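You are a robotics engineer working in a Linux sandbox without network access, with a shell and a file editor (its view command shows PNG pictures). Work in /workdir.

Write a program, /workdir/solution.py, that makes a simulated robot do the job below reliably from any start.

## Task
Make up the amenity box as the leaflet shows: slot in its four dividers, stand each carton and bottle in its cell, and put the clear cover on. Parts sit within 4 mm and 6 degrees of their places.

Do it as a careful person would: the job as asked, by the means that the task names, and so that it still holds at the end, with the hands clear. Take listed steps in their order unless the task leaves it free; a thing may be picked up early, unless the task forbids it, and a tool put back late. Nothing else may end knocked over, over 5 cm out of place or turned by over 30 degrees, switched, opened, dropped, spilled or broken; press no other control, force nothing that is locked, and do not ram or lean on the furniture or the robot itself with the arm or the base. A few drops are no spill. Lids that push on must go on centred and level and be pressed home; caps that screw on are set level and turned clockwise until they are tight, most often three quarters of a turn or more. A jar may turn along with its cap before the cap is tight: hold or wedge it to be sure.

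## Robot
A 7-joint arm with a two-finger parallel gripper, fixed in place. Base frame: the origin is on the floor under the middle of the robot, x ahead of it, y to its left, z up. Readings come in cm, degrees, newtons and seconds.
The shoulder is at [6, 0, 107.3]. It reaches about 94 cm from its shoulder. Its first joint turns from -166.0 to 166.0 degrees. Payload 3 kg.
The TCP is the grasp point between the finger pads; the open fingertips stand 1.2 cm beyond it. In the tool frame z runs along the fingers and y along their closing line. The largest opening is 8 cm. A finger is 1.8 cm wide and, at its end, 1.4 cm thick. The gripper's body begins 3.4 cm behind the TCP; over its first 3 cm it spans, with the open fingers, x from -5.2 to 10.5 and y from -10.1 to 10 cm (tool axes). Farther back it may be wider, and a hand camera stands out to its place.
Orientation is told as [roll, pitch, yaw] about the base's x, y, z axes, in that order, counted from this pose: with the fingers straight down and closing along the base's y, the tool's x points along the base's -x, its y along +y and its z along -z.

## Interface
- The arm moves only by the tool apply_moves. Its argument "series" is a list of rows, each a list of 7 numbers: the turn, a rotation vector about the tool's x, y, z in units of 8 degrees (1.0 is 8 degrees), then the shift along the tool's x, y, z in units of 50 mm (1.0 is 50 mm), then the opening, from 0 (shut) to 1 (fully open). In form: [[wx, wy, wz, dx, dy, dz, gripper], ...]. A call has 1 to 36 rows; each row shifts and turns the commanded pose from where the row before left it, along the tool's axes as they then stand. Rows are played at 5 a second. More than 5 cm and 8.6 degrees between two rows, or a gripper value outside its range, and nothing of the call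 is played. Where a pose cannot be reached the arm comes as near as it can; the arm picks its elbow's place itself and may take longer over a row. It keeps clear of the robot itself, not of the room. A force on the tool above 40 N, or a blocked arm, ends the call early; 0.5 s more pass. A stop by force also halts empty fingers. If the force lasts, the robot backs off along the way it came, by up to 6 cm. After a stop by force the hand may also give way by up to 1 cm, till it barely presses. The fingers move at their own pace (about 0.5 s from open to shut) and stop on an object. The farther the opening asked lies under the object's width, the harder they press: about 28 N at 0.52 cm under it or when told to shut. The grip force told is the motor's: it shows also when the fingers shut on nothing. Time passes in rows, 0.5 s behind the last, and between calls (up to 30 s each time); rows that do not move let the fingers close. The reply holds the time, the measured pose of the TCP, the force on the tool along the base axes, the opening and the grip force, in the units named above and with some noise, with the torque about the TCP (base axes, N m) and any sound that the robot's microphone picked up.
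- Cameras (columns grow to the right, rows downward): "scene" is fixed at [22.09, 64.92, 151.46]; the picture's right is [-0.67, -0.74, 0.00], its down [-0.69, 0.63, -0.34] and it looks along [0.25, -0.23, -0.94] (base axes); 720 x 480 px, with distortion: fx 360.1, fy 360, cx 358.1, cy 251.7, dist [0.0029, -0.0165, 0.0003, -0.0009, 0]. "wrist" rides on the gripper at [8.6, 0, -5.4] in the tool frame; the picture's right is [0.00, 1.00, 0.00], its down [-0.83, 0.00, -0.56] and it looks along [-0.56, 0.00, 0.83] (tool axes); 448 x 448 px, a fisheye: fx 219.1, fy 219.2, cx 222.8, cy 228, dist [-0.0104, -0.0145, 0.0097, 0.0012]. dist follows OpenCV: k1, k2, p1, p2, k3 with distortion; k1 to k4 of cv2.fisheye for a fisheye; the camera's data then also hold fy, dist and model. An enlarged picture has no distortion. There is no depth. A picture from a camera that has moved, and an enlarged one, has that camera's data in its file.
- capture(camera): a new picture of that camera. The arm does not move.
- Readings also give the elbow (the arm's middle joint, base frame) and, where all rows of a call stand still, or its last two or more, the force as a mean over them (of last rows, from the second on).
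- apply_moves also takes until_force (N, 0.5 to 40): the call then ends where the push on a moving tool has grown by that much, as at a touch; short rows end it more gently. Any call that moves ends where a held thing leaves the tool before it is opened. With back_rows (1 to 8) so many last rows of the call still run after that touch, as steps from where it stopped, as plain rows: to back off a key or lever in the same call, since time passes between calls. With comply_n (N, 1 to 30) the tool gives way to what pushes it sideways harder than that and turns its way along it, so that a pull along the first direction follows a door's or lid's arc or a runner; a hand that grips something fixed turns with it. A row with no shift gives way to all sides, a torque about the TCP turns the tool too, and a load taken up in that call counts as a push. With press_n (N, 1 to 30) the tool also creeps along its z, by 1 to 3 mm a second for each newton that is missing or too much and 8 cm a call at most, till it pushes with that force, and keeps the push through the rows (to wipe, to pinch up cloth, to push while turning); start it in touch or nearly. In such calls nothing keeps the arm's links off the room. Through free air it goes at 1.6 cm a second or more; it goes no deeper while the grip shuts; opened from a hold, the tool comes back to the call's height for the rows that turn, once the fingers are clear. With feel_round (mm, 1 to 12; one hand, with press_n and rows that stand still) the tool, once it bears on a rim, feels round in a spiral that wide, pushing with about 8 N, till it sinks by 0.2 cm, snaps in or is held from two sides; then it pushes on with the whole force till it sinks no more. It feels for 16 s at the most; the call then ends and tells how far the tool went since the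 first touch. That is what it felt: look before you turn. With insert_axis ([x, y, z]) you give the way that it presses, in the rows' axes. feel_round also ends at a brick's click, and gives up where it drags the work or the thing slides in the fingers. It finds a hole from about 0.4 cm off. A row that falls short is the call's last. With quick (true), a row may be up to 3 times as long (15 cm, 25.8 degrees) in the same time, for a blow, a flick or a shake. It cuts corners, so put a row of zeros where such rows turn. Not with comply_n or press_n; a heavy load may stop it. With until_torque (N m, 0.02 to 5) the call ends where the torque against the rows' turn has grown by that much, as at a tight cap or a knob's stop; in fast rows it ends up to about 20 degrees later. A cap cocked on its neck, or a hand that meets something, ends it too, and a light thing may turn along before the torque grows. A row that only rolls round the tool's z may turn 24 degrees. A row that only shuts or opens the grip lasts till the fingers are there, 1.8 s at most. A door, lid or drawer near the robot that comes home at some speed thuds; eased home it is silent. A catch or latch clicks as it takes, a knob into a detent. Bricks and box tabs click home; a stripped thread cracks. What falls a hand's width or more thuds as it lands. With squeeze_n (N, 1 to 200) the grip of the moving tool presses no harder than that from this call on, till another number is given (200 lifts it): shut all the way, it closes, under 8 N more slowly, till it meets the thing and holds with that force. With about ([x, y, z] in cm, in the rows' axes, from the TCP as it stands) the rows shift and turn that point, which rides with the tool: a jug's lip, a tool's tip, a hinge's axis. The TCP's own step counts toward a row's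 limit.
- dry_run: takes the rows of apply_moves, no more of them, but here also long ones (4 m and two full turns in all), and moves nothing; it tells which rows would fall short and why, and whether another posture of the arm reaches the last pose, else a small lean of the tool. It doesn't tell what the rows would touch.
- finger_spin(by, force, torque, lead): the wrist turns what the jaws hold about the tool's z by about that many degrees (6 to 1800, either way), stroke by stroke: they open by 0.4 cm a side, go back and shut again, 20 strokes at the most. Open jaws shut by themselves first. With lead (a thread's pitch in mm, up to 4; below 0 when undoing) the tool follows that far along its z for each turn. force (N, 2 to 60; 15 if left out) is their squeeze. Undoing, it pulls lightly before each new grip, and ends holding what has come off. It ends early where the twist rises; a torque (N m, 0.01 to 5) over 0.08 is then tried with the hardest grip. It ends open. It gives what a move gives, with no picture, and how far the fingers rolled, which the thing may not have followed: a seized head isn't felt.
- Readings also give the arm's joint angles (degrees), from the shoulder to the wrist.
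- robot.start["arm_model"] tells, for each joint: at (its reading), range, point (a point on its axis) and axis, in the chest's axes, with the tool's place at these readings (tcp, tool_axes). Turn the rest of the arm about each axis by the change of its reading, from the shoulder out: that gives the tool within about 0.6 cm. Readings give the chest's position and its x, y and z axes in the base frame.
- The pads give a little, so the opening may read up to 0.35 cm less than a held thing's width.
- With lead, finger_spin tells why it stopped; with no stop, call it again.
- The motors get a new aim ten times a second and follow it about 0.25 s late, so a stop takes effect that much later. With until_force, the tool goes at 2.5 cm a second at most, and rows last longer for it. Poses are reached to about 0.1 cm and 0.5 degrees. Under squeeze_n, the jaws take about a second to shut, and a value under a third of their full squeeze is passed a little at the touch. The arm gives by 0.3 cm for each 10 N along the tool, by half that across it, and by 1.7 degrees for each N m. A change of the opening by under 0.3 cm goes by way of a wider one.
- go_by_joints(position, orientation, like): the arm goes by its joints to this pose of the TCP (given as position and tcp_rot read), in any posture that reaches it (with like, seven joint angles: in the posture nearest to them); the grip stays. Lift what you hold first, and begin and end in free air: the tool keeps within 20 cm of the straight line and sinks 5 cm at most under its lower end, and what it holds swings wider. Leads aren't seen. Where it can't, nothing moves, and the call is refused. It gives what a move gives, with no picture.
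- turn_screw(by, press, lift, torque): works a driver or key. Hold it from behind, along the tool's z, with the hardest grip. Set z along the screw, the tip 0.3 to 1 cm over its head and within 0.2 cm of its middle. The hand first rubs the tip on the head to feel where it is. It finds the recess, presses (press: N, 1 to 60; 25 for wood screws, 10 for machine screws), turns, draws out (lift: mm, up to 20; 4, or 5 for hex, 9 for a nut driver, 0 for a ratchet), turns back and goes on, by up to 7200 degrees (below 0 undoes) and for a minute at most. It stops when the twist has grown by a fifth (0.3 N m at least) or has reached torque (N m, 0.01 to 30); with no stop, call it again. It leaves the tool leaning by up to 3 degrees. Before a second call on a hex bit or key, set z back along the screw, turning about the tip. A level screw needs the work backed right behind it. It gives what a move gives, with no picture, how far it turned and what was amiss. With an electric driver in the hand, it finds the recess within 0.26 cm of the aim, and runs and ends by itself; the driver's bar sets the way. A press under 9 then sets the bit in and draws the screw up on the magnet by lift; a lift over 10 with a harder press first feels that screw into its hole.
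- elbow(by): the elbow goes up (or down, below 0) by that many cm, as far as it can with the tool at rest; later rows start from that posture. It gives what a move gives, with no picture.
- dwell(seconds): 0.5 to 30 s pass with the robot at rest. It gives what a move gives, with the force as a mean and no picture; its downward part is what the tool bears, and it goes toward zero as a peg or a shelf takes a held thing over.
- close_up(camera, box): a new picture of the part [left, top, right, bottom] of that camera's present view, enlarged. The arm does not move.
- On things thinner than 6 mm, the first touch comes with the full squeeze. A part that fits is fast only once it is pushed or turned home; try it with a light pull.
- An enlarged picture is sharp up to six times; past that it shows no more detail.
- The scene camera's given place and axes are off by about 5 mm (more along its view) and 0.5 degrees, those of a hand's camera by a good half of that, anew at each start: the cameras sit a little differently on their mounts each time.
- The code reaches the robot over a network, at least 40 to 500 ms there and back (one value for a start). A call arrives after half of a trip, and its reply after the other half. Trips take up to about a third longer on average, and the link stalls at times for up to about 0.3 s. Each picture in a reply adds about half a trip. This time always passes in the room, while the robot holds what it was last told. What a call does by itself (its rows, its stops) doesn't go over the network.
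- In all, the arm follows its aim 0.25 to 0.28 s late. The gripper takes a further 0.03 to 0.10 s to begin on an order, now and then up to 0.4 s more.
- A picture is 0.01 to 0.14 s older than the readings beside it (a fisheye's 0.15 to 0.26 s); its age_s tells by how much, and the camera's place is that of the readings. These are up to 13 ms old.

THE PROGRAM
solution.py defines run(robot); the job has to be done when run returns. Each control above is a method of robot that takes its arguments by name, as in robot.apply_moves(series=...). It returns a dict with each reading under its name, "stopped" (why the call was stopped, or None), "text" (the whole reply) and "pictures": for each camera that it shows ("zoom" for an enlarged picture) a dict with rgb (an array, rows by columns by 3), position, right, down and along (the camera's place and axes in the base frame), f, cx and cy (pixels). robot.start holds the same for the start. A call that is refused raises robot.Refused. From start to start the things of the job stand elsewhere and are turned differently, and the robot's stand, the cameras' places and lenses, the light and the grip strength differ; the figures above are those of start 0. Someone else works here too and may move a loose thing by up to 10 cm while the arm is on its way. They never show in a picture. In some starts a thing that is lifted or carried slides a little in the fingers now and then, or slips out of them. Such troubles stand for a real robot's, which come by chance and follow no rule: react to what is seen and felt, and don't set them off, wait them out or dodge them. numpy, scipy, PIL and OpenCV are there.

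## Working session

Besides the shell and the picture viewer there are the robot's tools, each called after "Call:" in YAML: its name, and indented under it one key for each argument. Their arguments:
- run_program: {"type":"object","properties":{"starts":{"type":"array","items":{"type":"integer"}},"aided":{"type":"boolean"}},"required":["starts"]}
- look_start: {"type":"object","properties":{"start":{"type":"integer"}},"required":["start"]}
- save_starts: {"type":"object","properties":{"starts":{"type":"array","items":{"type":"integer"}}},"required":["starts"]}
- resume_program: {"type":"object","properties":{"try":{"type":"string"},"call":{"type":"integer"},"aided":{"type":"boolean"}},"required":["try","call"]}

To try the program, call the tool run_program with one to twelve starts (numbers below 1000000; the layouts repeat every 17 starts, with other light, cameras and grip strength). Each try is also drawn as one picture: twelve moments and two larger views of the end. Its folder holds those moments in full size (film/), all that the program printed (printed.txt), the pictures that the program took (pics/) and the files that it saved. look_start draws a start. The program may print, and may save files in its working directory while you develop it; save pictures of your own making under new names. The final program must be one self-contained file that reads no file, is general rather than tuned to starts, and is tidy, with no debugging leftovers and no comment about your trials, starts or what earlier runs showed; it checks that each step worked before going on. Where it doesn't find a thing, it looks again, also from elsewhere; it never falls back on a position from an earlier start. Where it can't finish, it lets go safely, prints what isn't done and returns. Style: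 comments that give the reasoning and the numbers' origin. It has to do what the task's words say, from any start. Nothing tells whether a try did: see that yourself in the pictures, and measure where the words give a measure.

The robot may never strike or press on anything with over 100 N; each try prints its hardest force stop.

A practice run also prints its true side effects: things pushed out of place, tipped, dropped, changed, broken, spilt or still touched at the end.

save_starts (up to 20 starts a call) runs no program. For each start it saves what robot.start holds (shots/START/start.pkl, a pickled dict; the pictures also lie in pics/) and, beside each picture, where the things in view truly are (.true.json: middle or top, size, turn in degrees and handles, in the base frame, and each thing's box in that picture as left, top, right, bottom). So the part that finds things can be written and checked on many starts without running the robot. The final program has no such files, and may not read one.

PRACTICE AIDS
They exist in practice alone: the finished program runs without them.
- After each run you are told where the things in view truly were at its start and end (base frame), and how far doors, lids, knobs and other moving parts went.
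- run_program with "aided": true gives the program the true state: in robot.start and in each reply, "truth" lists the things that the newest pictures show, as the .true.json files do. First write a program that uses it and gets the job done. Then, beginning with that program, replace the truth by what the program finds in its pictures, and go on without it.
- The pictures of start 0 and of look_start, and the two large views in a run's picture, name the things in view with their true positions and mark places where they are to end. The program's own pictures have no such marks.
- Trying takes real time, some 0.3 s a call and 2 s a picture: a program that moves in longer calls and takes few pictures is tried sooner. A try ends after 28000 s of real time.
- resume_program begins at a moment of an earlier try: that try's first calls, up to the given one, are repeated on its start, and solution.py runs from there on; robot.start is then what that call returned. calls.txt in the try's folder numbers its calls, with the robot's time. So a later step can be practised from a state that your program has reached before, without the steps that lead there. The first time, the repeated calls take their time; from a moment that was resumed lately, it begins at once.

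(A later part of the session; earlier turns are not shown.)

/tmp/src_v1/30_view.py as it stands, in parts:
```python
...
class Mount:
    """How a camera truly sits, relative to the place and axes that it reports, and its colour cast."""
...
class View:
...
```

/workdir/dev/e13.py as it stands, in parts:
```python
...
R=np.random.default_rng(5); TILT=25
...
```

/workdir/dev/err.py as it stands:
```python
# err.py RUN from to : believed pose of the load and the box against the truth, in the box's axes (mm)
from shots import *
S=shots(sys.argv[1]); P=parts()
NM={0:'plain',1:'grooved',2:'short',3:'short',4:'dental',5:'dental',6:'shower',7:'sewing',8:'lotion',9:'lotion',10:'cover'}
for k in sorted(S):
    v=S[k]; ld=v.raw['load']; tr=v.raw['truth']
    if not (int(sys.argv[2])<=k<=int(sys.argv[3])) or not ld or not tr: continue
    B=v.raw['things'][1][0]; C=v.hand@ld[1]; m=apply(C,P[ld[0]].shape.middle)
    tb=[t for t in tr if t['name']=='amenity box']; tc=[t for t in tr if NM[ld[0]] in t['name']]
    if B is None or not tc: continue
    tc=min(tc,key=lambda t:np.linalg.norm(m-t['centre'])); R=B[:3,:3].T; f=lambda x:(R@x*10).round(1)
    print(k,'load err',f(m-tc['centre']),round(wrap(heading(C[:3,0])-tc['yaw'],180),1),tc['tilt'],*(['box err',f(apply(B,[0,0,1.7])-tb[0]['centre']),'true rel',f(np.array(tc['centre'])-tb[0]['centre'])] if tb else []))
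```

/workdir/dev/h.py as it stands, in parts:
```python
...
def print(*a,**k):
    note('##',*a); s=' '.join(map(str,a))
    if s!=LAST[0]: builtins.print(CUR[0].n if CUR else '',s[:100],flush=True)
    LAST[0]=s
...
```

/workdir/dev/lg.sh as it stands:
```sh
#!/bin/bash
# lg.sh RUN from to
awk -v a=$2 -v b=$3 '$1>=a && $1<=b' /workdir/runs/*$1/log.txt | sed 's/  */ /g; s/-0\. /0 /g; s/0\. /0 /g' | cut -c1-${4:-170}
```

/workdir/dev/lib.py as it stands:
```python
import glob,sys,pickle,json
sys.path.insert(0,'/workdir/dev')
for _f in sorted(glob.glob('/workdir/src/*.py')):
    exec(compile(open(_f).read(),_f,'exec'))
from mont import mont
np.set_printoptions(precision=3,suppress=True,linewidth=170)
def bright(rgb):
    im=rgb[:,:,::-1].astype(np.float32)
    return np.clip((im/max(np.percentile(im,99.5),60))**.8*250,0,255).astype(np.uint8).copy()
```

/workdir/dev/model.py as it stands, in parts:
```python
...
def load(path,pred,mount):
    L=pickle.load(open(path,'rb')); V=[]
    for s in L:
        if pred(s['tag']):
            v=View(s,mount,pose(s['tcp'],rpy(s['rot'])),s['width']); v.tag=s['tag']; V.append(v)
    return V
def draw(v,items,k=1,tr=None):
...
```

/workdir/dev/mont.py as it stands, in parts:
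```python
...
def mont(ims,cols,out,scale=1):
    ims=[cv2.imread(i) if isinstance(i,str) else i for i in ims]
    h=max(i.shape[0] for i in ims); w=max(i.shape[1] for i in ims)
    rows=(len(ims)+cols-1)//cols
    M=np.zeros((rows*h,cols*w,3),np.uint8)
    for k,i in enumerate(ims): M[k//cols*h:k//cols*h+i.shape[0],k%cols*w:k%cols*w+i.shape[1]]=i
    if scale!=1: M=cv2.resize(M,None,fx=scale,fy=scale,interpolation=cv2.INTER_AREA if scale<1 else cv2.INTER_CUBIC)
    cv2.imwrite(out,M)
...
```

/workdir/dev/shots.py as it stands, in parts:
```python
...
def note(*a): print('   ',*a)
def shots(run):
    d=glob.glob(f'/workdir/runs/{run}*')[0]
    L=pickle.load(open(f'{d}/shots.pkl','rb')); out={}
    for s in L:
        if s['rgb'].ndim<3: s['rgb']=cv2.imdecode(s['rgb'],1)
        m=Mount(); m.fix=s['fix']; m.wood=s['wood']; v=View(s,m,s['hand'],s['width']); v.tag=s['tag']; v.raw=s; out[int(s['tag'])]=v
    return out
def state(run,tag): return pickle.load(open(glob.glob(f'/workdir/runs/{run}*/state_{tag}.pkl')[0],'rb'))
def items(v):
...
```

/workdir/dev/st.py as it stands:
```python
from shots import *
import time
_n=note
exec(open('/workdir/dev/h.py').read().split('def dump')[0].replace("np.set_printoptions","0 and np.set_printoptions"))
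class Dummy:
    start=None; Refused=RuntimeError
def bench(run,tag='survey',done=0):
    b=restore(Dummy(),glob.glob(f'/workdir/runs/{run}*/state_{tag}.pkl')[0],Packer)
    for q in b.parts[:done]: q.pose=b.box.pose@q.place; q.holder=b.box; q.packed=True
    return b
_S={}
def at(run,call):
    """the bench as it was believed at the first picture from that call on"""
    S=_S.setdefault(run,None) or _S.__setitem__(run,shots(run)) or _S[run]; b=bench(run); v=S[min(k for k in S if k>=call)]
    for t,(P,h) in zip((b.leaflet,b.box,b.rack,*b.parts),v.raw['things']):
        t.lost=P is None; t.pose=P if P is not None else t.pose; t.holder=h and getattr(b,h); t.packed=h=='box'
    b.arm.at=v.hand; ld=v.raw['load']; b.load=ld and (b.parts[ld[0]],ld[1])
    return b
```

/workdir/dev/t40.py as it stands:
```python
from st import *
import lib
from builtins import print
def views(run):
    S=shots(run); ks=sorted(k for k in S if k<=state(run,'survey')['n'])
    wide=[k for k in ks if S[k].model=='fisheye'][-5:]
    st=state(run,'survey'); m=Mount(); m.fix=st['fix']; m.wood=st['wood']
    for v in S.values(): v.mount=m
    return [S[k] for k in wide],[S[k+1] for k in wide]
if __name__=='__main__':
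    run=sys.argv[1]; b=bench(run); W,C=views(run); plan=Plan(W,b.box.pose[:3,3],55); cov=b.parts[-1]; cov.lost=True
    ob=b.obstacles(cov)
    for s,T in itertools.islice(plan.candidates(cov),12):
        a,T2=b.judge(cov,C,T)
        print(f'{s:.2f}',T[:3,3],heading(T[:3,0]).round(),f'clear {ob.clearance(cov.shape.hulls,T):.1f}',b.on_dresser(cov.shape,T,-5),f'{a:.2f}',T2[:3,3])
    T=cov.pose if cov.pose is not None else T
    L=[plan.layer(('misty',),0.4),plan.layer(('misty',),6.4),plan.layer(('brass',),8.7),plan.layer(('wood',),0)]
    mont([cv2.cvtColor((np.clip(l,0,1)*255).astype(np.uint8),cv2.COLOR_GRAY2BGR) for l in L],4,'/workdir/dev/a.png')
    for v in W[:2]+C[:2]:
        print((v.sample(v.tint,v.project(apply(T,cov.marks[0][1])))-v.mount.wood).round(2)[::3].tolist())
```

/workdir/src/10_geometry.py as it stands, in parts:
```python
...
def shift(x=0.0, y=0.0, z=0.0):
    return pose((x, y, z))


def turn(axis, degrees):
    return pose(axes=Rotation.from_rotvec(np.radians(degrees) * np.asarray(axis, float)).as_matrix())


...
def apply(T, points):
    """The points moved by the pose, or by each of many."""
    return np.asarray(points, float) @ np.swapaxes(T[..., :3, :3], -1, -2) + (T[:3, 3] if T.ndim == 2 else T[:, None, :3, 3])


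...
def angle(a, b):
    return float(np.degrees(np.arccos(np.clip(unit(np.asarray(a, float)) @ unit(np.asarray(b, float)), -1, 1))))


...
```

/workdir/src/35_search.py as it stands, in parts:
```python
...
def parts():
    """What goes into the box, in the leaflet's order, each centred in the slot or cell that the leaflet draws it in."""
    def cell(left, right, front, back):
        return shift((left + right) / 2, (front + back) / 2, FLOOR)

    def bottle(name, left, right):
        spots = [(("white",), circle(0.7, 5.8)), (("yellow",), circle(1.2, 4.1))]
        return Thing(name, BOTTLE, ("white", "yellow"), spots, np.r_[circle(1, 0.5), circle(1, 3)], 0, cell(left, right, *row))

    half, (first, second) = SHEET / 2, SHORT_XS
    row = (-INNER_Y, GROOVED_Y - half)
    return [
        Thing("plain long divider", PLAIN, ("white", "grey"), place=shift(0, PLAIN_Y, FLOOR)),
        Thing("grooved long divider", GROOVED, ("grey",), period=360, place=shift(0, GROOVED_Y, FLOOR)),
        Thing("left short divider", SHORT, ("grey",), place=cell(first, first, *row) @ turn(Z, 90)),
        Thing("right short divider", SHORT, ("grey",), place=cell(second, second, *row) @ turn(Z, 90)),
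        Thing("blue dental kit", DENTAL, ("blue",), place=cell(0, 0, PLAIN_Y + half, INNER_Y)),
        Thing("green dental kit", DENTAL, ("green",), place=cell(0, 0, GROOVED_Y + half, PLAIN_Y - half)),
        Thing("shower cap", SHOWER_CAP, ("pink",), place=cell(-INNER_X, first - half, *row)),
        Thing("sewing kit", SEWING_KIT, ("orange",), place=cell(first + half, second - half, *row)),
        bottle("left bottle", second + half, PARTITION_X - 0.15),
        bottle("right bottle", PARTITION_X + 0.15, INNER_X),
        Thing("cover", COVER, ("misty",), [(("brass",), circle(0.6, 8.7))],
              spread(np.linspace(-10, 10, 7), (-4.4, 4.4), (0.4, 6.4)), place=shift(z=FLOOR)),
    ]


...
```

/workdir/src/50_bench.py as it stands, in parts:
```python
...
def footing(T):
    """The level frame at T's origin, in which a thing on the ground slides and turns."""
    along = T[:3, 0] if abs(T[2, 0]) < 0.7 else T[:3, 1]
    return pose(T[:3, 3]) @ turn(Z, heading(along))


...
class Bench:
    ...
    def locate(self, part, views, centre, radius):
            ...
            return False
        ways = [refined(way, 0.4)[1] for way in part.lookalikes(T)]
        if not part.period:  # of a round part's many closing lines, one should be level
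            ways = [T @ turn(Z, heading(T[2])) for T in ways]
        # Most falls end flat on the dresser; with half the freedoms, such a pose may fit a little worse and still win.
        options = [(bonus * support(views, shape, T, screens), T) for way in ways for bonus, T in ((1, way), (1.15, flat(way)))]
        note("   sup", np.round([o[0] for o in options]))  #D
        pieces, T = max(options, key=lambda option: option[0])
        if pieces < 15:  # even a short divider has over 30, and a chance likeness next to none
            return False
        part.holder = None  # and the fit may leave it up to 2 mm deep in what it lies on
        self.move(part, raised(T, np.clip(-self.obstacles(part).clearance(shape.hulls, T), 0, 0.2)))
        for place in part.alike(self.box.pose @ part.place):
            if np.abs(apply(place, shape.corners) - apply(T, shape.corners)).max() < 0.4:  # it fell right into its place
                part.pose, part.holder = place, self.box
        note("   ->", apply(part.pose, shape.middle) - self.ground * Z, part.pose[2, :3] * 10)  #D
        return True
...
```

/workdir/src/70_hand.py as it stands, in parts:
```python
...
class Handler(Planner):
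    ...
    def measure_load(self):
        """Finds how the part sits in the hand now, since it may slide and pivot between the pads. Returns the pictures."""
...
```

View /workdir/dev/a.png

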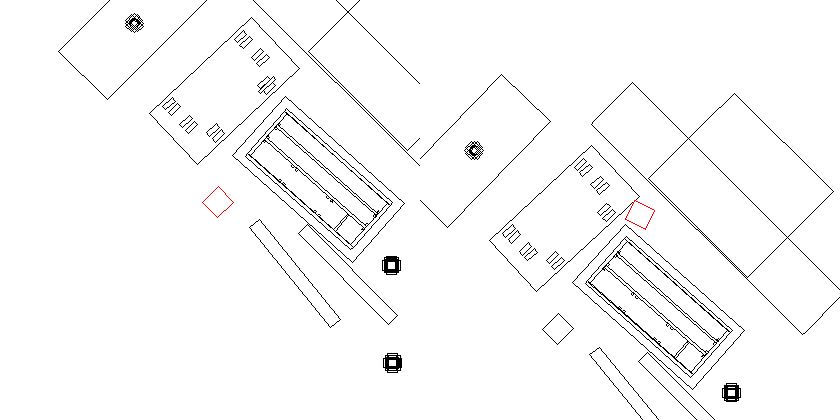

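```bash
cd /workdir/dev && ./lg.sh 031_start87 93 174 120 | grep -v "box 0\|sup" | awk 'NR<16 || NR>28'; python3 err.py 031_start87 100 170 | awk 'NR%4==1'; sed -n '/=== 93/,$p' /tmp/o.txt | sed 's/ long divider//; s/ short divider/ sh/' | grep -v reach
```

```text
 93 locate plain l 0.79 [35.4 65.5 10.1] [-10 2. -0.]
 93 -> [34.3 64.4 10.1] [-9.9 1.7 0 ]
 93 MOVE plain long divider [-6. 0 2.8] w0.4/2.2 [10.7 44.6] [ 0 -45.] box [ 0 0 1.]
 96 sight plain l 0.86 0.94 [ 0.1 0.3 0 0 0 0 ]
 100 closed 0.37 of 0.40
 105 load 0.97 0.98 [ 0.7 0.6 0 0.1 -0.7 0.2]
 110 load 0.97 0.98 [-1.1 0 0.3 0 0.7 0 ]
 113 stop [ 0.6 -0.2 1.2] [-0.04, -0.04, -0.01]
 114 stop [0.2 0.4 0.1] [-0.01, 0.01, 0.03]
 116 load 0.97 0.97 [ 0 0 0 0 0 0.]
 116 slide 0.15 high 0.76 0.77 [0.2 0.4 0.1]
 120 load 0.97 0.98 [-0.2 0 0.1 0 0.1 0 ]
 123 stop [ 0.1 -0.7 0.4] [-0.03, -0.01, -0.02]
 124 stop [-0.8 -0.9 0.4] [-0.06, -0.02, -0.01]
 126 load 0.97 0.98 [ 0.1 0 -0.1 0 0 0 ]
 154 stop [-0.1 0.4 1.2] [0.01, 0.09, 0.01]
 156 load 0.97 0.97 [ 0 -0.1 0 0 0 0 ]
 156 slide 0.15 high 0.70 0.80 [-0.1 0.4 1.2]
 160 load 0.98 0.98 [ 0 0 0 0.1 0 -0.1]
 165 load 0.09 0.97 [0 0 0 0 0 0.] [-1.3 0 -0.1 0 -1. 0 ]
 165 slide 0.15 high -0.01 0.36 [-1.7 0.2 -0.8]
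 166 end [ 0.6 -0.1 3.9] [-2.3 1. 0.9]
 174 look_in 0.86 0.96 [-0.4 -1.6 0.1 -1.9 0 -0.1] [1.5 1.1 0.2]
 174 == plain long divider True 295.8
104 load err [-0.1  1.2  0.2] -0.4 0 box err [-0.9  0.5 -0.9] true rel [-4.7 15.9 58. ]
110 load err [0.3 0.5 0.4] -0.5 1 box err [-1.2  0.2 -0.9] true rel [ 1.  16.9 39. ]
119 load err [ 0.1  0.4 -0.4] 0.0 0 box err [-0.3  0.7 -0.9] true rel [ 0.4 17.7 40. ]
126 load err [-0.8  0.1 -0.3] -0.6 0 box err [ 0.2 -0.1 -0.9] true rel [ 0.4 17.7 32. ]
135 load err [-0.8  0.5 -0.1] -0.3 0 box err [ 0.2  0.4 -0.9] true rel [ 2.5 15.4 33. ]
141 load err [-0.7  0.1 -0.1] -0.3 0 box err [ 0.2  0.4 -0.9] true rel [ 0.5 17.7 40. ]
150 load err [-0.9 -0.1 -0.3] -0.3 0 box err [ 0.2  0.4 -0.9] true rel [ 1.2 18.3 41. ]
159 load err [-0.8  0.8 -0.1] 0.3 1 box err [ 0.   0.3 -0.9] true rel [ 1.2 16.9 40. ]
165 load err [-1.   0.8 -0.2] 0.3 0 box err [-0.4  1.5 -0.9] true rel [ 0.5 17.7 25. ]
=== 93
 35 closed 0.5 of 0.50
 46 closed 0.37 of 0.40
 48 SLIP plain [32. 69.8 7.9] 107.5
 49 ## topple the plain slipped out of the fingers
 57 locate plain l 0.75 [31.2 70.8 1.3] [ 0 -9. -3.]
 57 -> [30.2 71.8 0.8] [0 9.6 2.8]
 57 MOVE cover [0 0 8.5] w2.3/4.1 [0 0.] [0 0.] None [0 0 1.]
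 63 closed 2.31 of 2.34
 70 set down [ 0.4 -0.3 -0.2] [ 0.2 0.5 -2.6]
 80 locate cover 0.55 [79. 19.4 -0.1] [ 0 0 10.]
 80 -> [79. 19.5 4.5] [ 0 -0.1 10 ]
 80 MOVE plain [0.4 0.9 1.8] w3.3/5.1 [-6.1 0.5] [-6.1 0.5] None [0 1. 0.]
 87 closed 0.0 of 3.33
 89 ## Setback: the jaws did not shut on the plain
 97 locate plain l 0.47 [28.9 73.1 2.6] [ 0 -7. -7.]
 97 -> [28.4 73.5 0.2] [ 0 10 -0.]
 97 MOVE plain [-1.2 1.2 1.5] w3.3/4.0 [-1.5 0 ] [-1.5 0 ] None [ 0 1. -0.]
 104 closed 3.09 of 3.30
 105 ## Setback: the plain turned square in the jaws
 105 MOVE plain [-1.2 1.1 1.6] w3.1/3.1 [-1.6 -0.1] [0 -0.1] None [0 1. 0.]
 110 set down [-0.6 1. 1.5] [-0.6 0.4 -0.2]
 120 locate plain l 0.74 [23.9 72.5 0.2] [ 0 -10 0.]
 120 -> [22.7 73.6 0.2] [ 0 10 -0.]
 120 MOVE plain [0 1.4 1.6] w3.2/5.0 [0 45.] [ 0 -45.] rack [-1. 0 0.]
 127 closed 3.06 of 3.20
 142 slide 0.00 high -0.13 -0.11 [0.6 0.1 0.1]
 153 locate plain l 0.78 [27.3 66.9 10.1] [10 -2. -0.]
 153 -> [26.2 65.8 10.1] [9.9 1.7 0 ]
 153 MOVE plain [6. 0 0.4] w0.4/2.2 [10.8 44.5] [ 0 -45.] box [0 0 -1.]
 160 closed 0.36 of 0.40
 176 slide 0.00 high 0.69 0.73 [-0.4 -0.7 0.2]
   (+1 slides)
 194 look_in 0.83 0.95 [ 1. -0.2 -11.2 1.3 -6.6 0.4] [ 1.9 2.8 22.5]
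 194 ## Setback: the plain does not sit in its place
 202 locate plain l 0.72 [48.4 55.7 2.3] [-1. 0 10.]
 202 -> [48.5 55.6 3.9] [-1.2 -0.2 -9.9]
 202 MOVE plain [0 0 0.3] w0.4/2.2 [-1.1 -6.7] [0 -0.] box [0 0 -1.]
 208 closed 0.33 of 0.40
 224 slide 0.00 high 0.75 0.86 [-0.6 -0.2 0.5]
   (+6 slides)
 291 look_in 0.83 0.95 [ 0.6 -0.7 -10.8 0.4 -6.6 0.1] [ 1.8 3.3 22. ]
 291 ## Setback: the plain does not sit in its place
 299 locate plain l 0.72 [48.6 55.4 5.5] [ -1. 0 -10.]
 299 -> [48.5 55.6 3.9] [-1.1 -0.1 -9.9]
 299 MOVE plain [0 0 0.3] w0.4/2.2 [-0.5 -6.6] [0 -0.] box [0 0 -1.]
 305 closed 0.36 of 0.40
 320 slide 0.00 high -0.03 -0.00 [ 0.1 -0.1 -0.1]
 329 look_in 0.84 0.95 [ 0 -0.1 -0.3 4.6 0 0 ] [2.1 1.8 0.6]
 329 == plain True 658.8
 337 closed 0.33 of 0.40
 349 locate grooved 0.56 [36.1 65.5 0.8] [0 8. 6.]
 349 -> [35.3 66.3 1.9] [ 0 -8.1 5.9]
 349 MOVE grooved [-0.4 -0.4 2. ] w2.9/4.7 [ 3.6 -2.6] [ 3.6 -2.6] None [ 0 -1. 1.]
 356 closed 0.35 of 2.88
 357 ## Setback: the arm ended 0.9 cm and 0 degrees from its aim
 357 MOVE grooved [-0.2 -0.9 2.3] w2.9/0.4 [ 3.7 -2.9] [ 3.7 -2.9] None [0 -1. 1.]
 359 SLIP grooved [85.7 0.4 2.6] 740.4
 360 ## Setback: the grooved slipped out of the fingers
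 368 locate grooved 0.52 [86.6 1.6 0 ] [ 0 0 10.]
 368 -> [86.5 1.5 1.6] [ 0 0 10.]
 368 MOVE grooved [0 0 2.9] w0.4/2.2 [ 0 10.] [0 10.] box [0 0 1.]
 374 closed 0.35 of 0.40
 390 slide 0.15 high 0.02 0.05 [ 0.3 -0.3 -0.2]
 399 look_in 0.81 0.75 [-0.4 0.5 0.1 0.8 0.1 0.1] [0.4 0.8 0.3]
 399 == grooved True 813.3
 406 closed 0.32 of 0.40
 418 locate left sh 0.61 [34.3 64.5 0.8] [0 10 -0.]
 418 -> [33. 65.5 0.8] [0 10 -0.1]
 418 MOVE left sh [0 1.4 2. ] w3.0/3.7 [-0.1 53.6] [ 0 -37.] rack [ 0 0 1.]
 425 closed 2.85 of 3.00
 439 slide 0.00 high 0.71 0.72 [-0.3 -0.2 0.6]
   (+7 slides)
 495 ## Setback: the left sh does not go into the rack as it is held
 495 MOVE left sh [0 1.4 2. ] w3.0/2.8 [ 0.2 -36.9] [ 0.2 -37.1] rack [0 0 1.]
 506 slide 0.00 high 0.74 0.75 [-0.2 -0.2 -0.2]
   (+3 slides)
 540 locate left sh 0.65 [33.4 61.5 0.6] [0 0 10.]
 540 -> [33.4 61.5 2.3] [-0.1 0 10 ]
 540 MOVE left sh [0 0 2.9] w0.4/2.2 [ 0.2 -0.3] [ 0 -0.] box [0 0 1.]
 546 closed 0.34 of 0.40
 559 slide 0.00 high 1.82 1.83 [-0.1 0.7 2. ]
   (+3 slides)
 591 look_in 0.80 0.55 [-1.3 -0.8 -0.4 -1.3 0.3 -0.3] [0.8 1.5 0.5]
 591 == left sh True 1128.2
 598 closed 0.35 of 0.40
 610 locate right s 0.55 [37.9 63.2 0.9] [0 10 -0.]
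 610 -> [36.3 62.8 0.9] [ -0.1 -10 0 ]
 610 MOVE right sh [ 0.8 -0.9 1.8] w3.9/5.7 [0 0.] [0 0.] None [0 -1. 0.]
 615 ## Setback: the hand touched something on its way to the right sh
 623 locate right s 0.55 [34.8 62.4 0.8] [ 0 10 0.]
 623 -> [36.4 62.8 0.9] [ 0.2 10 0.1]
 623 MOVE right sh [1.6 1.1 1.7] w3.5/5.3 [0 0.] [0 0.] None [0 1. 0.]
 630 closed 3.17 of 3.49
 631 ## Setback: the right sh turned square in the jaws
 631 MOVE right sh [1.7 0.9 1.6] w3.2/3.2 [-0.1 0.1] [0 1.1] None [0 1. 0.]
 635 set down [-0.1 0.1 1.2] [-0.5 -0.4 0.6]
 645 locate right s 0.53 [17.7 74.5 0.2] [0 10 0.]
 645 -> [16.8 73.2 0.2] [0 10 0.]
 645 MOVE right sh [0 1.4 2. ] w3.0/4.8 [ 0 -30.] [ 0 60.] rack [0 0 1.]
 652 closed 2.82 of 3.00
 664 slide 0.00 high 0.06 0.07 [-0.4 0.2 -0.5]
 675 locate right s 0.61 [29.4 62.7 0.6] [0 0 10.]
 675 -> [29.4 62.7 2.2] [0 0 10.]
 675 MOVE right sh [0 0 2.9] w0.4/2.2 [ 0.3 -0.3] [ 0 -0.] box [0 0 1.]
 681 closed 0.36 of 0.40
 693 slide 0.00 high -0.05 -0.03 [-1.5 2.3 -0.3]
 702 look_in 0.72 0.44 [ 0.9 0.2 -0.1 -0.2 0 0.1] [0.5 0.9 0.1]
 702 == right sh True 1390.0
```

```bash
cd /workdir/dev && python3 err.py 031_start93 165 325 | awk 'NR%3==1' | cut -c1-110; python3 err.py 031_start93 548 590 | awk 'NR%2==1'| cut -c1-110; python3 err.py 031_start93 685 700 | awk 'NR%2==1'| cut -c1-110; python3 - <<'P'
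from shots import *
for run in ('031_start93','031_start87','031_start85'):
    S=shots(run); v=S[max(S)]
    print([(t['name'][:7],t['tilt'],t['yaw'],t['size']) for t in v.raw['truth'] if 'divider' in t['name'] and 'rack' not in t['name']])
P
```

```text
165 load err [1.5 0.1 0.6] -0.1 180 box err [ 1.  -0.   0.4] true rel [-1.  16.9 54. ]
170 load err [ 1.8 -0.5  0.8] 0.5 180 box err [ 1.  -0.2  0.4] true rel [-1.  16.9 41. ]
176 load err [ 1.1 -1.1  0.5] 0.8 180 box err [0.3 0.2 0.4] true rel [-1.  18.4 33. ]
181 load err [ 1.4 -0.6  0.5] 0.8 180 box err [0.3 0.2 0.4] true rel [-1.  18.4 41. ]
212 load err [-0.1  0.4  4.5] -0.5 180 box err [0.1 0.5 0.4] true rel [ 0.3 18.4 55. ]
217 load err [-0.3 -0.4  3.8] -0.5 180 box err [0.1 0.4 0.4] true rel [ 0.3 18.4 37. ]
223 load err [0.6 0.1 3.3] -0.6 180 box err [-0.1  0.2  0.4] true rel [ 0.3 18.4 33. ]
228 load err [ 1.5 -0.6  1.7] -0.5 180 box err [-0.1  0.2  0.4] true rel [-1.1 18.4 40. ]
234 load err [ 1.4 -0.2  1.7] 0.4 180 box err [ 0.2 -0.   0.4] true rel [-1.8 17.6 33. ]
239 load err [2.7 0.3 2.3] -0.1 179 box err [ 0.2 -0.   0.4] true rel [-2.4 16.9 39. ]
247 load err [3.1 0.7 1.6] -0.2 180 box err [0.  0.2 0.4] true rel [-3.8 16.8 40. ]
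253 load err [ 3.4 -0.1  1.8] 0.3 180 box err [0.3 0.2 0.4] true rel [-3.3 18.9 33. ]
258 load err [4.  0.3 2.1] 0.4 180 box err [0.3 0.2 0.4] true rel [-2.4 16.9 39. ]
263 load err [4.  0.1 2.1] -0.0 176 box err [0.3 0.2 0.4] true rel [-4.6 17.4 26. ]
268 load err [1.8 0.2 2.6] 0.4 178 box err [0.3 0.2 0.4] true rel [-2.5 16.9 38. ]
276 load err [2.8 0.5 2.8] -0.3 178 box err [0.  0.1 0.4] true rel [-2.4 16.9 39. ]
281 load err [3.  0.3 2.9] -0.4 175 box err [-0.1  0.6  0.4] true rel [-1.8 17.6 25. ]
310 load err [ 0.4 -0.1  0.7] -0.4 180 box err [-0.1  0.1  0.4] true rel [ 0.3 18.4 58. ]
315 load err [0.4 0.6 0.5] -0.4 180 box err [0.  0.2 0.4] true rel [ 0.4 17.  41. ]
320 load err [ 0.5 -0.5  1.2] -0.5 180 box err [-0.1  0.4  0.4] true rel [-0.4 17.7 25. ]
550 load err [-0.1 -0.4  0.7] 0.4 180 box err [0.5 0.9 0.4] true rel [-36.9 -22.1  69. ]
554 load err [0.3 0.4 1.8] -0.2 180 box err [0.7 0.8 0.4] true rel [-36.1 -24.1  50. ]
559 load err [-0.2 -0.5  1.6] -0.2 180 box err [0.8 1.4 0.4] true rel [-36.2 -22.7  43. ]
563 load err [ 0.6 -0.6  1.7] 0.4 180 box err [0.8 1.4 0.4] true rel [-35.4 -23.4  50. ]
570 load err [ 0.3 -0.2  1.6] 0.4 180 box err [1.1 1.2 0.4] true rel [-35.4 -23.5  50. ]
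575 load err [0.9 0.2 1.5] 0.4 180 box err [0.8 0.9 0.4] true rel [-36.2 -22.8  43. ]
579 load err [0.4 0.1 1.6] 0.5 180 box err [0.8 0.9 0.4] true rel [-36.1 -24.2  50. ]
685 load err [-0.1 -0.6  1. ] -0.5 0 box err [0.5 0.8 0.4] true rel [ 32.6 -23.6  67. ]
689 load err [0.7 0.4 1. ] -0.4 0 box err [0.8 0.7 0.4] true rel [ 30.5 -24.4  50. ]
693 load err [0.6 0.3 1.1] 0.5 1 box err [0.6 0.9 0.4] true rel [ 31.2 -23.6  25. ]
[('plain l', 180, 132.0, [19.1, 0.4, 3.2]), ('grooved', 0, -48.0, [19.1, 0.7, 3.2]), ('short d', 180, -139.0, [3.0, 0.4, 3.2]), ('short d', 0, 42.0, [3.0, 0.4, 3.2])]
[('plain l', 0, -42.0, [19.1, 0.4, 3.2]), ('grooved', 0, -42.0, [19.1, 0.7, 3.2]), ('short d', 90, 134.0, [3.0, 0.4, 3.2]), ('short d', 90, 63.0, [3.0, 0.4, 3.2])]
[('plain l', 90, -169.0, [19.1, 0.4, 3.2]), ('grooved', 90, -31.0, [19.1, 0.7, 3.2]), ('short d', 0, 47.0, [3.0, 0.4, 3.2]), ('short d', 0, -133.0, [3.0, 0.4, 3.2])]
```

```bash
cd /workdir/dev && python3 - <<'P'
from shots import *
A=shots('031_start87'); B=shots('031_start93')
print([k for k in A if 358<k<392],[k for k in B if 418<k<445 or 540<k<560 or 675<k<694])
mont([draw(S[k],[],1.0) for S,ks in((A,[360,369,382]),(B,[420,429,433,542,550,554,677,685,689])) for k in ks if k in S],4,'/workdir/dev/a.png')
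P
```

```text
[360, 368, 374, 376, 378, 380, 382, 390] [420, 430, 431, 434, 435, 439, 442, 443, 542, 550, 551, 554, 555, 559, 677, 685, 686, 689, 690, 693]
```

View /workdir/dev/a.png

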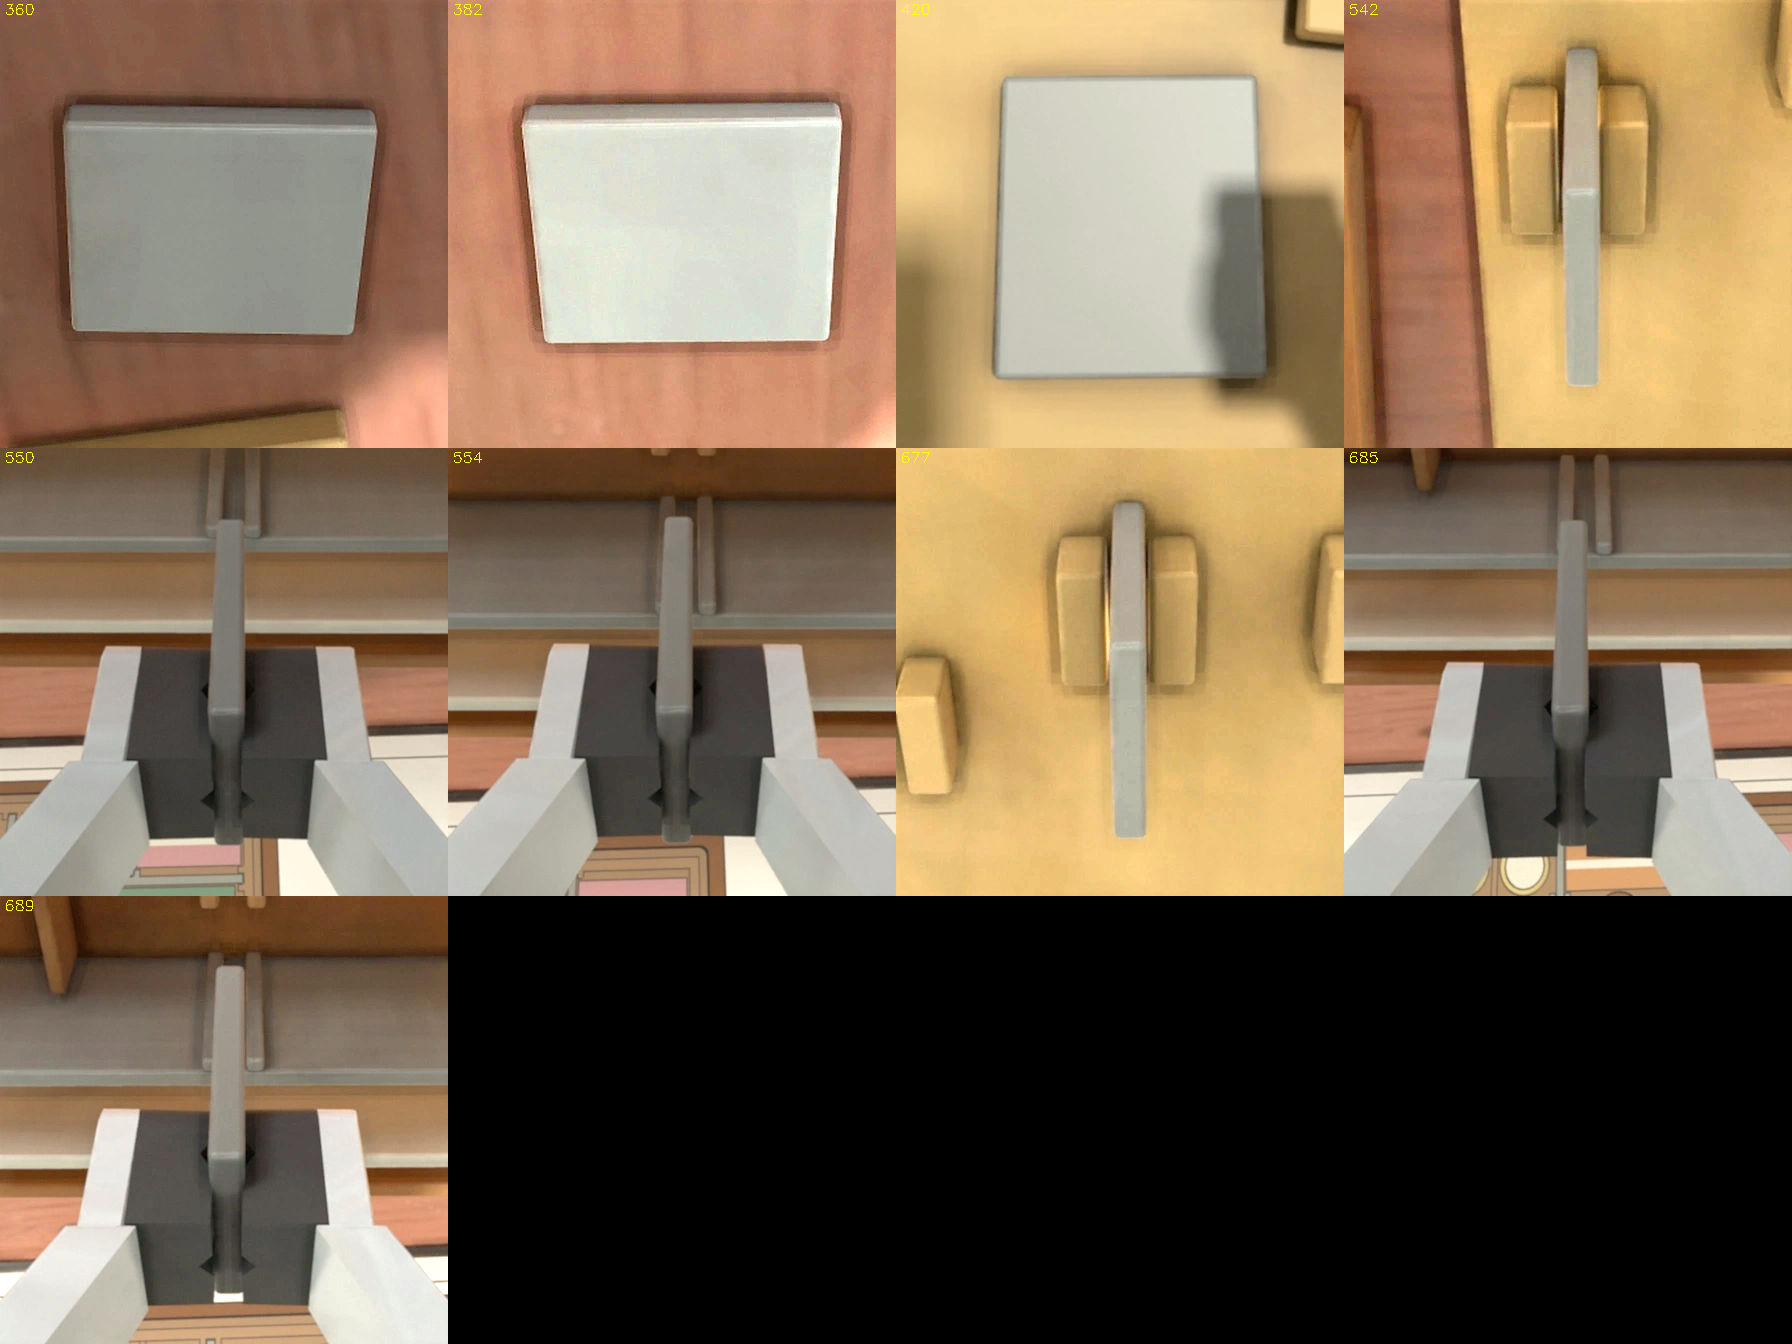

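```bash
cd /workdir/dev && ./lg.sh 031_start93 202 265 130 | grep load; python3 shots.py 031_start93 4 1.0 212 213 217 218 257 258 263 264
```

```text
 213 load 0.91 0.96 [-0.4 0.1 0.7 0 0.2 0.1] [0 0 2.9 0 0.6 0.1]
 218 load 0.92 0.96 [ 0.1 0 0.5 0 0.3 0 ] [ 1.4 0 2.1 0 0.2 0 ]
 224 load 0.89 0.96 [ 0.1 -0.1 0.2 0 -0.2 0 ] [ 1.5 -0.1 1.8 0 0.2 0 ]
 228 load 0.96 0.96 [ 0.3 0 -0.1 0 0 0 ]
 234 load 0.95 0.96 [ 1.1 0 -0.2 0 0.1 0 ]
 238 load 0.96 0.96 [-0.1 0 0 0 0 0 ]
 244 load 0.96 0.96 [ 0.3 0 -0.1 0 0.1 0 ]
 248 load 0.96 0.96 [ 0.1 0 -0.1 0 0 0 ]
 254 load 0.95 0.96 [ 0.4 0 0 0.1 0.2 -0.1]
 258 load 0.95 0.96 [-0.2 0 0.1 0 0 0.1]
 263 load 0.87 0.96 [-0.8 0 -0.1 0 -1.4 -0.1] [-1. 0.1 -1.7 0 -2.1 -0.2]
```

View /workdir/dev/a.png

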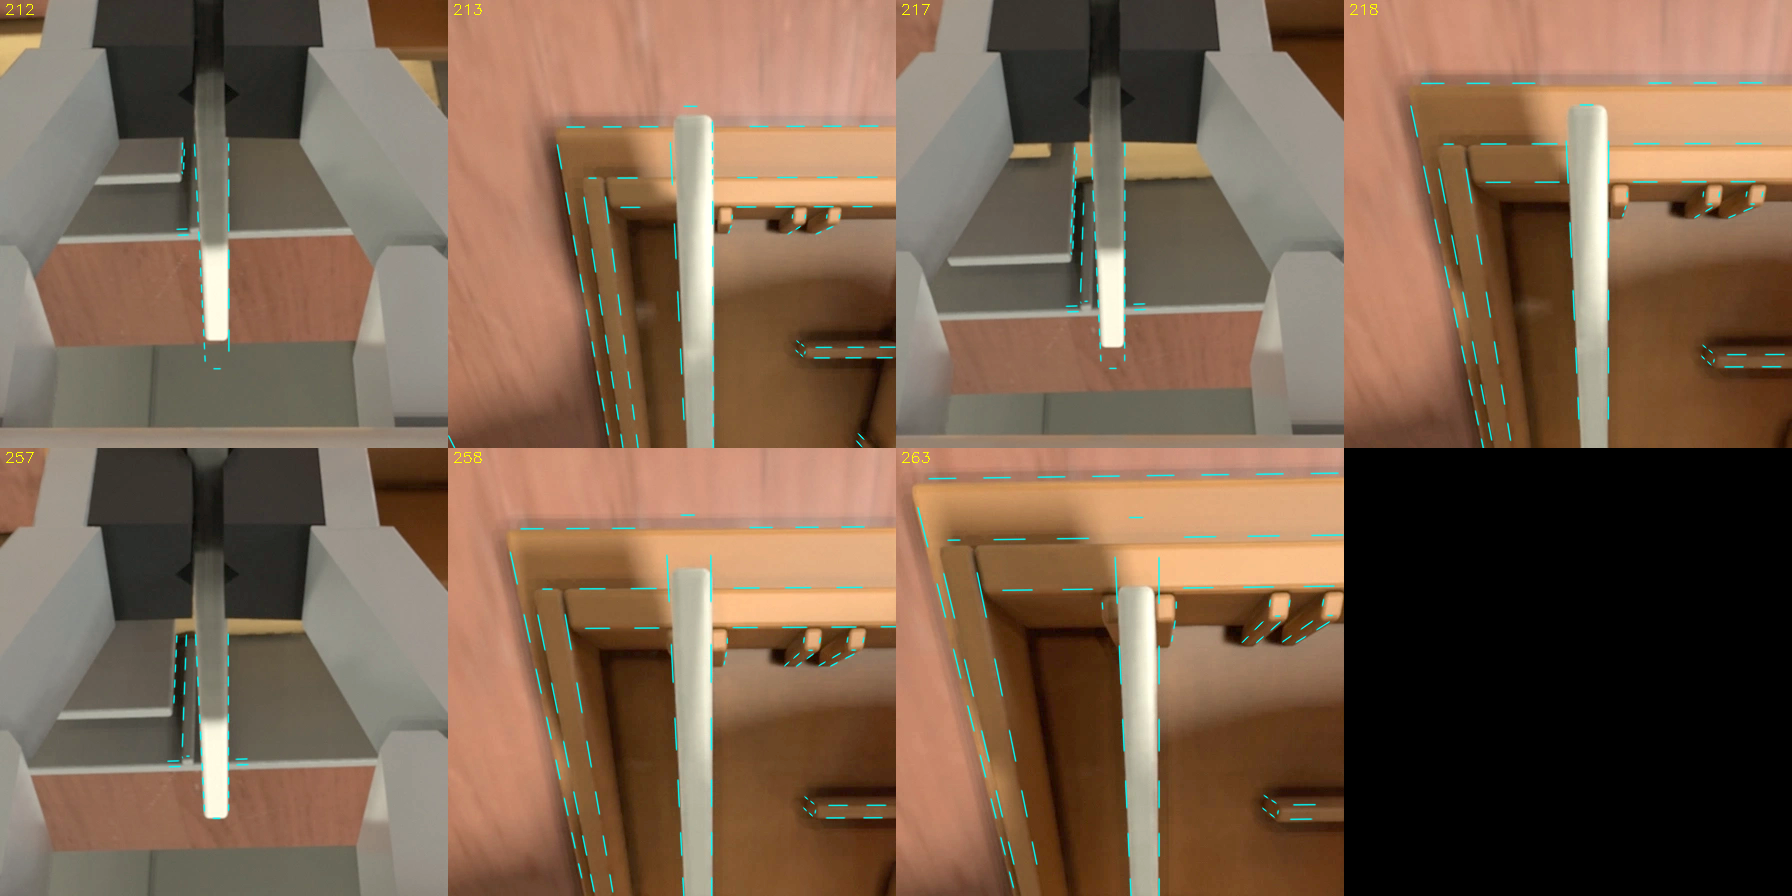

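```bash
cd /workdir/dev && cat t36.py; echo ----; cat t43.py; grep -h "load" ../runs/02[3-9]*/log.txt ../runs/030*/log.txt | awk '$4>$3+0.05 && $4>0.75' | sed 's/  */ /g; s/-0\. /0 /g; s/0\. /0 /g' | cut -c1-110 | head -30
```

```text
from t34 import *
import signal
from builtins import print
lib.note=lambda *a:0
C=pickle.load(open('/tmp/loc.pkl','rb'))
F='/workdir/dev/dropcases.pkl'
if not os.path.exists(F):
    pickle.dump([(run,k,[(None if t.lost else t.pose,t.holder and t.holder.name) for t in (b.leaflet,b.box,b.rack,*b.parts)],C[run,k][1]) for run,b,k,p,V,tr in cases(RUNS)],open(F,'wb'))
def hnd(*a): raise TimeoutError
signal.signal(signal.SIGALRM,hnd)
import st; st.note=lambda *a:0
def case(run,k,things,T):
    b=bench(run)
    for t,(P,h) in zip((b.leaflet,b.box,b.rack,*b.parts),things): t.lost=P is None; t.pose=P if P is not None else t.pose; t.holder=h and getattr(b,h)
    p=b.parts[k]; T=raised(T,np.clip(-b.obstacles(p).clearance(p.shape.hulls,T),0,.2)); p.pose,p.lost,p.holder=T,False,None
    return b,p
CASES=[c for c in pickle.load(open(F,'rb')) if not (c[3] is None or (c[3][2,2]>.99 and c[3][2,3]<80.3))]
if __name__=='__main__':
  for c in CASES:
    if sys.argv[1:] and f'{c[0][-2:]}:{c[1]}' not in sys.argv: continue
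    b,p=case(*c); t0=time.time(); signal.alarm(60)
    try: o=solve(b,p)
    except TimeoutError: o=['TIMEOUT']
    signal.alarm(0); print(c[0][-2:],c[1],f'{time.time()-t0:.0f}s',' | '.join(o),flush=True)
----
# offline nominal planning on recorded surveys
from t40 import *
import st,os
st.note=lib.note=lambda *a:0
def desc(b,m):
    A=m.part.pose@m.grasp.tool; B=m.berth.pose@m.grasp.tool
    f=lambda T:(f'{lean_of(T)[1]:.0f}'+(f'/{lean_of(T)[0]:.0f}' if abs(lean_of(T)[0])>1 else '')).replace('-0','0')
    sl=b.slide_for(b.obstacles(m.part),B,m.grasp.span,MAX_SLIDE)
    s=f"{m.part.name[:2]}{' ROUGH'*int(m.grasp.span>m.grasp.width)}{' W'*int(m.grasp.width>3)} x{m.grasp.tool[0,3]:.0f} {f(A)}>{f(B)} o{m.opening-m.grasp.span:.1f} d{sl:.1f}"+('' if m.berth.holder is b.box else f" PARK {m.berth.holder.name if m.berth.holder else '%.0f'%gap(m.part.pose,m.berth.pose)[0]}{'xy '[np.abs(m.berth.pose[2,:3]).argmax()]}")
    return s.replace(' x0','').replace(' x-0','').replace(' 0>0','').replace(' o1.8','').replace(' d0.0','')
def solve(b,p,out):
    for _ in range(7):
        if pl:=b.plan_dragging():
            out.append(f'DRAG {(untwist(inverse(b.box.pose)@pl[0])*[1,1,1,1,1,57.3])[[0,1,5]].round(1).tolist()}'); b.move(b.box,pl[0])
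        if p.holder is b.box: break
        try: m=b.next_move(p)
        except Trouble: out.append(p.name[:2]+' NONE'); break
        out.append(desc(b,m)); q=m.part; q.pose=m.berth.pose; q.holder=m.berth.holder
        if m.grasp.span>m.grasp.width and not m.berth.holder:
            r=max([r for _,r in q.rests() if np.ptp(apply(r,q.shape.corners)[:,1])>1],key=lambda r:r[2,:3]@q.pose[2,:3]); c=apply(q.pose,q.shape.core); A=q.pose[:3,:3]@r[:3,:3].T
            q.pose=shift(*c[:2],b.ground)@turn(Z,heading(A[:,0]))@r
        if p.holder is b.box: break
    p.pose,p.holder,p.packed,p.lost=b.box.pose@p.place,b.box,True,False
def full(run):
    b=bench(run); W,C=views(run); plan=Plan(W,b.box.pose[:3,3],55); b.outline_dresser(plan)
    if b.parts[-1].pose is None: b.spot(b.parts[-1],plan,C)
    return b
if __name__=='__main__':
  for d in sorted(glob.glob('/workdir/runs/*/state_survey.pkl')):
    run=d.split('/')[-2]
    if not any(a in run for a in sys.argv[1:]): continue
    try: b=full(run)
    except Exception as e: print(run,'skip',repr(e)[:50]); continue
    out=[]; t0=time.time()
    for p in b.parts: solve(b,p,out)
    print(run[9:],int(run[9:])%17,f'{time.time()-t0:.0f}s','; '.join(o for o in out if len(o)>2),flush=True)
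 303 load 0.60 0.79 [-0.3 -0.2 -0.4 0.2 -1.9 0 ] [ 0.3 -0.4 12.4 0.8 -0.2 0 ]
 129 load 0.81 0.94 [-0.2 0.5 0 -0.1 0 0.1] [ 0.6 0.5 2.4 0 -0.1 0.2]
 77 load 0.83 0.91 [-0.1 0 0.1 0 0.3 0 ] [ 2.8 0 -0.8 0 0.9 0 ]
 82 load 0.82 0.91 [ 0 0 0.2 0 -0.9 0 ] [-2.2 0 -0.9 0 -3.8 0 ]
 393 load 0.72 0.80 [-0.3 0 0.1 -0.1 -0.1 0.1] [-2.9 0 -2. -0.1 0.5 0 ]
 110 load 0.07 0.94 [0 0 0 0 0 0.] [ 1.7 0 -1.8 0 -0.3 0 ]
 137 load 0.07 0.94 [0 0 0 0 0 0.] [-0.2 0 0.5 0 0.3 0 ]
```

```bash
cd /workdir/dev && cat > t52.py <<'P'
# measure_load against the truth, from perturbed beliefs
from st import *
import st
print=builtins.print
G=Handler.measure_load.__globals__; G['note']=lambda *a:0
NM={0:'plain',1:'grooved',2:'short',3:'short',4:'dental',5:'dental',6:'shower',7:'sewing',8:'lotion',9:'lotion',10:'cover'}
def loads(run,kinds):
    calls=[int(l.split()[0]) for l in open(glob.glob(f'/workdir/runs/{run}*/log.txt')[0]) if l.split()[1]=='load']
    for c in calls:
        b=at(run,c); S=st._S[run]
        if not b.load or b.parts.index(b.load[0]) not in kinds: continue
        V=[S[k] for k in (c-1,c) if k in S and np.allclose(S[k].hand,S[c].hand,atol=.02)]
        m=apply(b.arm.at@b.load[1],b.load[0].shape.middle)
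        tr=[t for v in V for t in v.raw['truth'] if NM[b.parts.index(b.load[0])] in t['name'] and np.linalg.norm(m-t['centre'])<1]
        if tr: yield c,b,V,tr[0]
def trial(b,V,tr,perturb):
    p,held=b.load; it=iter(V+V); b.eye.close=lambda pts:next(it)
    b.load=p,perturb@held; b.measure_load(); T=b.arm.at@b.load[1]; b.load=p,held
    e=footing(T)[:3,:3].T@(apply(T,p.shape.middle)-tr['centre'])*10
    return np.r_[e,min(angle(T[:3,2],Z),angle(-T[:3,2],Z))-min(tr['tilt'],180-tr['tilt'])]
if __name__=='__main__':
    kinds=eval(sys.argv[1]); R=np.random.default_rng(1); out={0:[],1:[]}
    for run in sys.argv[3:]:
        for i,(c,b,V,tr) in enumerate(loads(run,kinds)):
            if i%int(sys.argv[2]): continue
            for j,P in enumerate((np.eye(4),shift(R.uniform(-.3,.3),0,R.uniform(-.9,.2))@turn(Y,R.uniform(-7,7)))):
                e=trial(b,V,tr,P); out[j].append(e)
                if np.abs(e[[0,2,3]]).max()>2.2: print(run[-2:],c,j,e.round(1))
    for j in out: print(j,len(out[j]),'rms',np.sqrt((np.array(out[j])**2).mean(0)).round(2),'median',np.median(np.abs(out[j]),0).round(2))
P
time python3 t52.py "(0,1)" 2 030_start74 030_start80 030_start84 030_start69 031_start87 031_start93
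```

```text
bash:  7530 Killed                     python3 t52.py "(0,1)" 2 030_start74 030_start80 030_start84 030_start69 031_start87 031_start93

real	2m25.534s
user	0m48.908s
sys	0m42.696s
```

```bash
cd /workdir/dev && python3 - <<'P'
s=open('shots.py').read()
a=s.index("def shots(run)"); b=s.index("def state(")
s=s[:a]+'''class Lazy(dict):
    def __getitem__(self,k):
        s=dict(dict.__getitem__(self,k))
        if s['rgb'].ndim<3: s['rgb']=cv2.imdecode(s['rgb'],1)
        m=Mount(); m.fix=s['fix']; m.wood=s['wood']; v=View(s,m,s['hand'],s['width']); v.tag=s['tag']; v.raw=s; return v
def shots(run):
    d=glob.glob(f'/workdir/runs/{run}*')[0]
    return Lazy({int(s['tag']):s for s in pickle.load(open(f'{d}/shots.pkl','rb'))})
'''+s[b:]
open('shots.py','w').write(s)
P
export OMP_NUM_THREADS=1; time python3 t52.py "(0,1)" 2 030_start74 030_start80 030_start84 030_start69 031_start87 031_start93 | sed 's/  */ /g' | tail -42
```

```text
74 41 1 [-0.1 -0.7 -2. 3.7]
84 41 1 [-0.6 0.7 -0.3 4.3]
84 61 1 [-2.4 0.8 -0.2 0.8]
69 77 1 [ 2.2 -0.4 -6.3 5.5]
87 116 1 [ 1.4 -0.7 4.4 2.8]
87 126 1 [ 1.4 -0.1 -3.4 2.3]
87 136 1 [ -1.1 -0.6 -11.7 7.4]
87 146 1 [ -2.2 -0.8 -12.7 7.8]
87 165 1 [-4.3 -0.9 4.9 1.8]
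87 211 0 [-0.8 0.6 -3.5 -0. ]
87 221 1 [-1.3 1.5 -2.9 1. ]
87 254 1 [-6.3 0.4 5.2 0.9]
87 287 0 [-0.4 -0.4 -2.4 0.3]
87 287 1 [-0.4 -0.4 -2.4 0.3]
87 324 1 [-3.1 0.3 -4. 1.2]
93 137 1 [ 2.6 -0.1 0.1 -0.2]
93 165 1 [ 1.6 -0.2 2.6 1.7]
93 176 1 [ 2.7 -1. 4.2 2.8]
93 185 1 [ 3.7 -1.3 -9.6 0.1]
93 218 0 [-0. -0.5 3.4 0.2]
93 238 0 [ 2.7 0.2 2.3 -0.7]
93 238 1 [ 2.8 0.2 2.2 -0.6]
93 248 0 [3.3 0.6 1.8 0.2]
93 248 1 [3.6 0.6 1.5 0.3]
93 258 0 [ 3.1 -0.4 2. 0.2]
93 267 0 [ 1.8 0.2 2.6 -1.6]
93 277 0 [ 2.2 0.5 2.6 -1.5]
93 320 1 [ 2.8 -0.5 2.7 1.1]
93 385 1 [0. 0.1 3.7 1.4]
0 42 rms [1.26 0.65 1.44 0.62] median [0.67 0.48 0.7 0.24]
1 42 rms [2.03 0.66 3.89 2.32] median [1.23 0.49 1.89 0.89]
real	1m34.737s
user	1m33.476s
sys	0m0.868s
```

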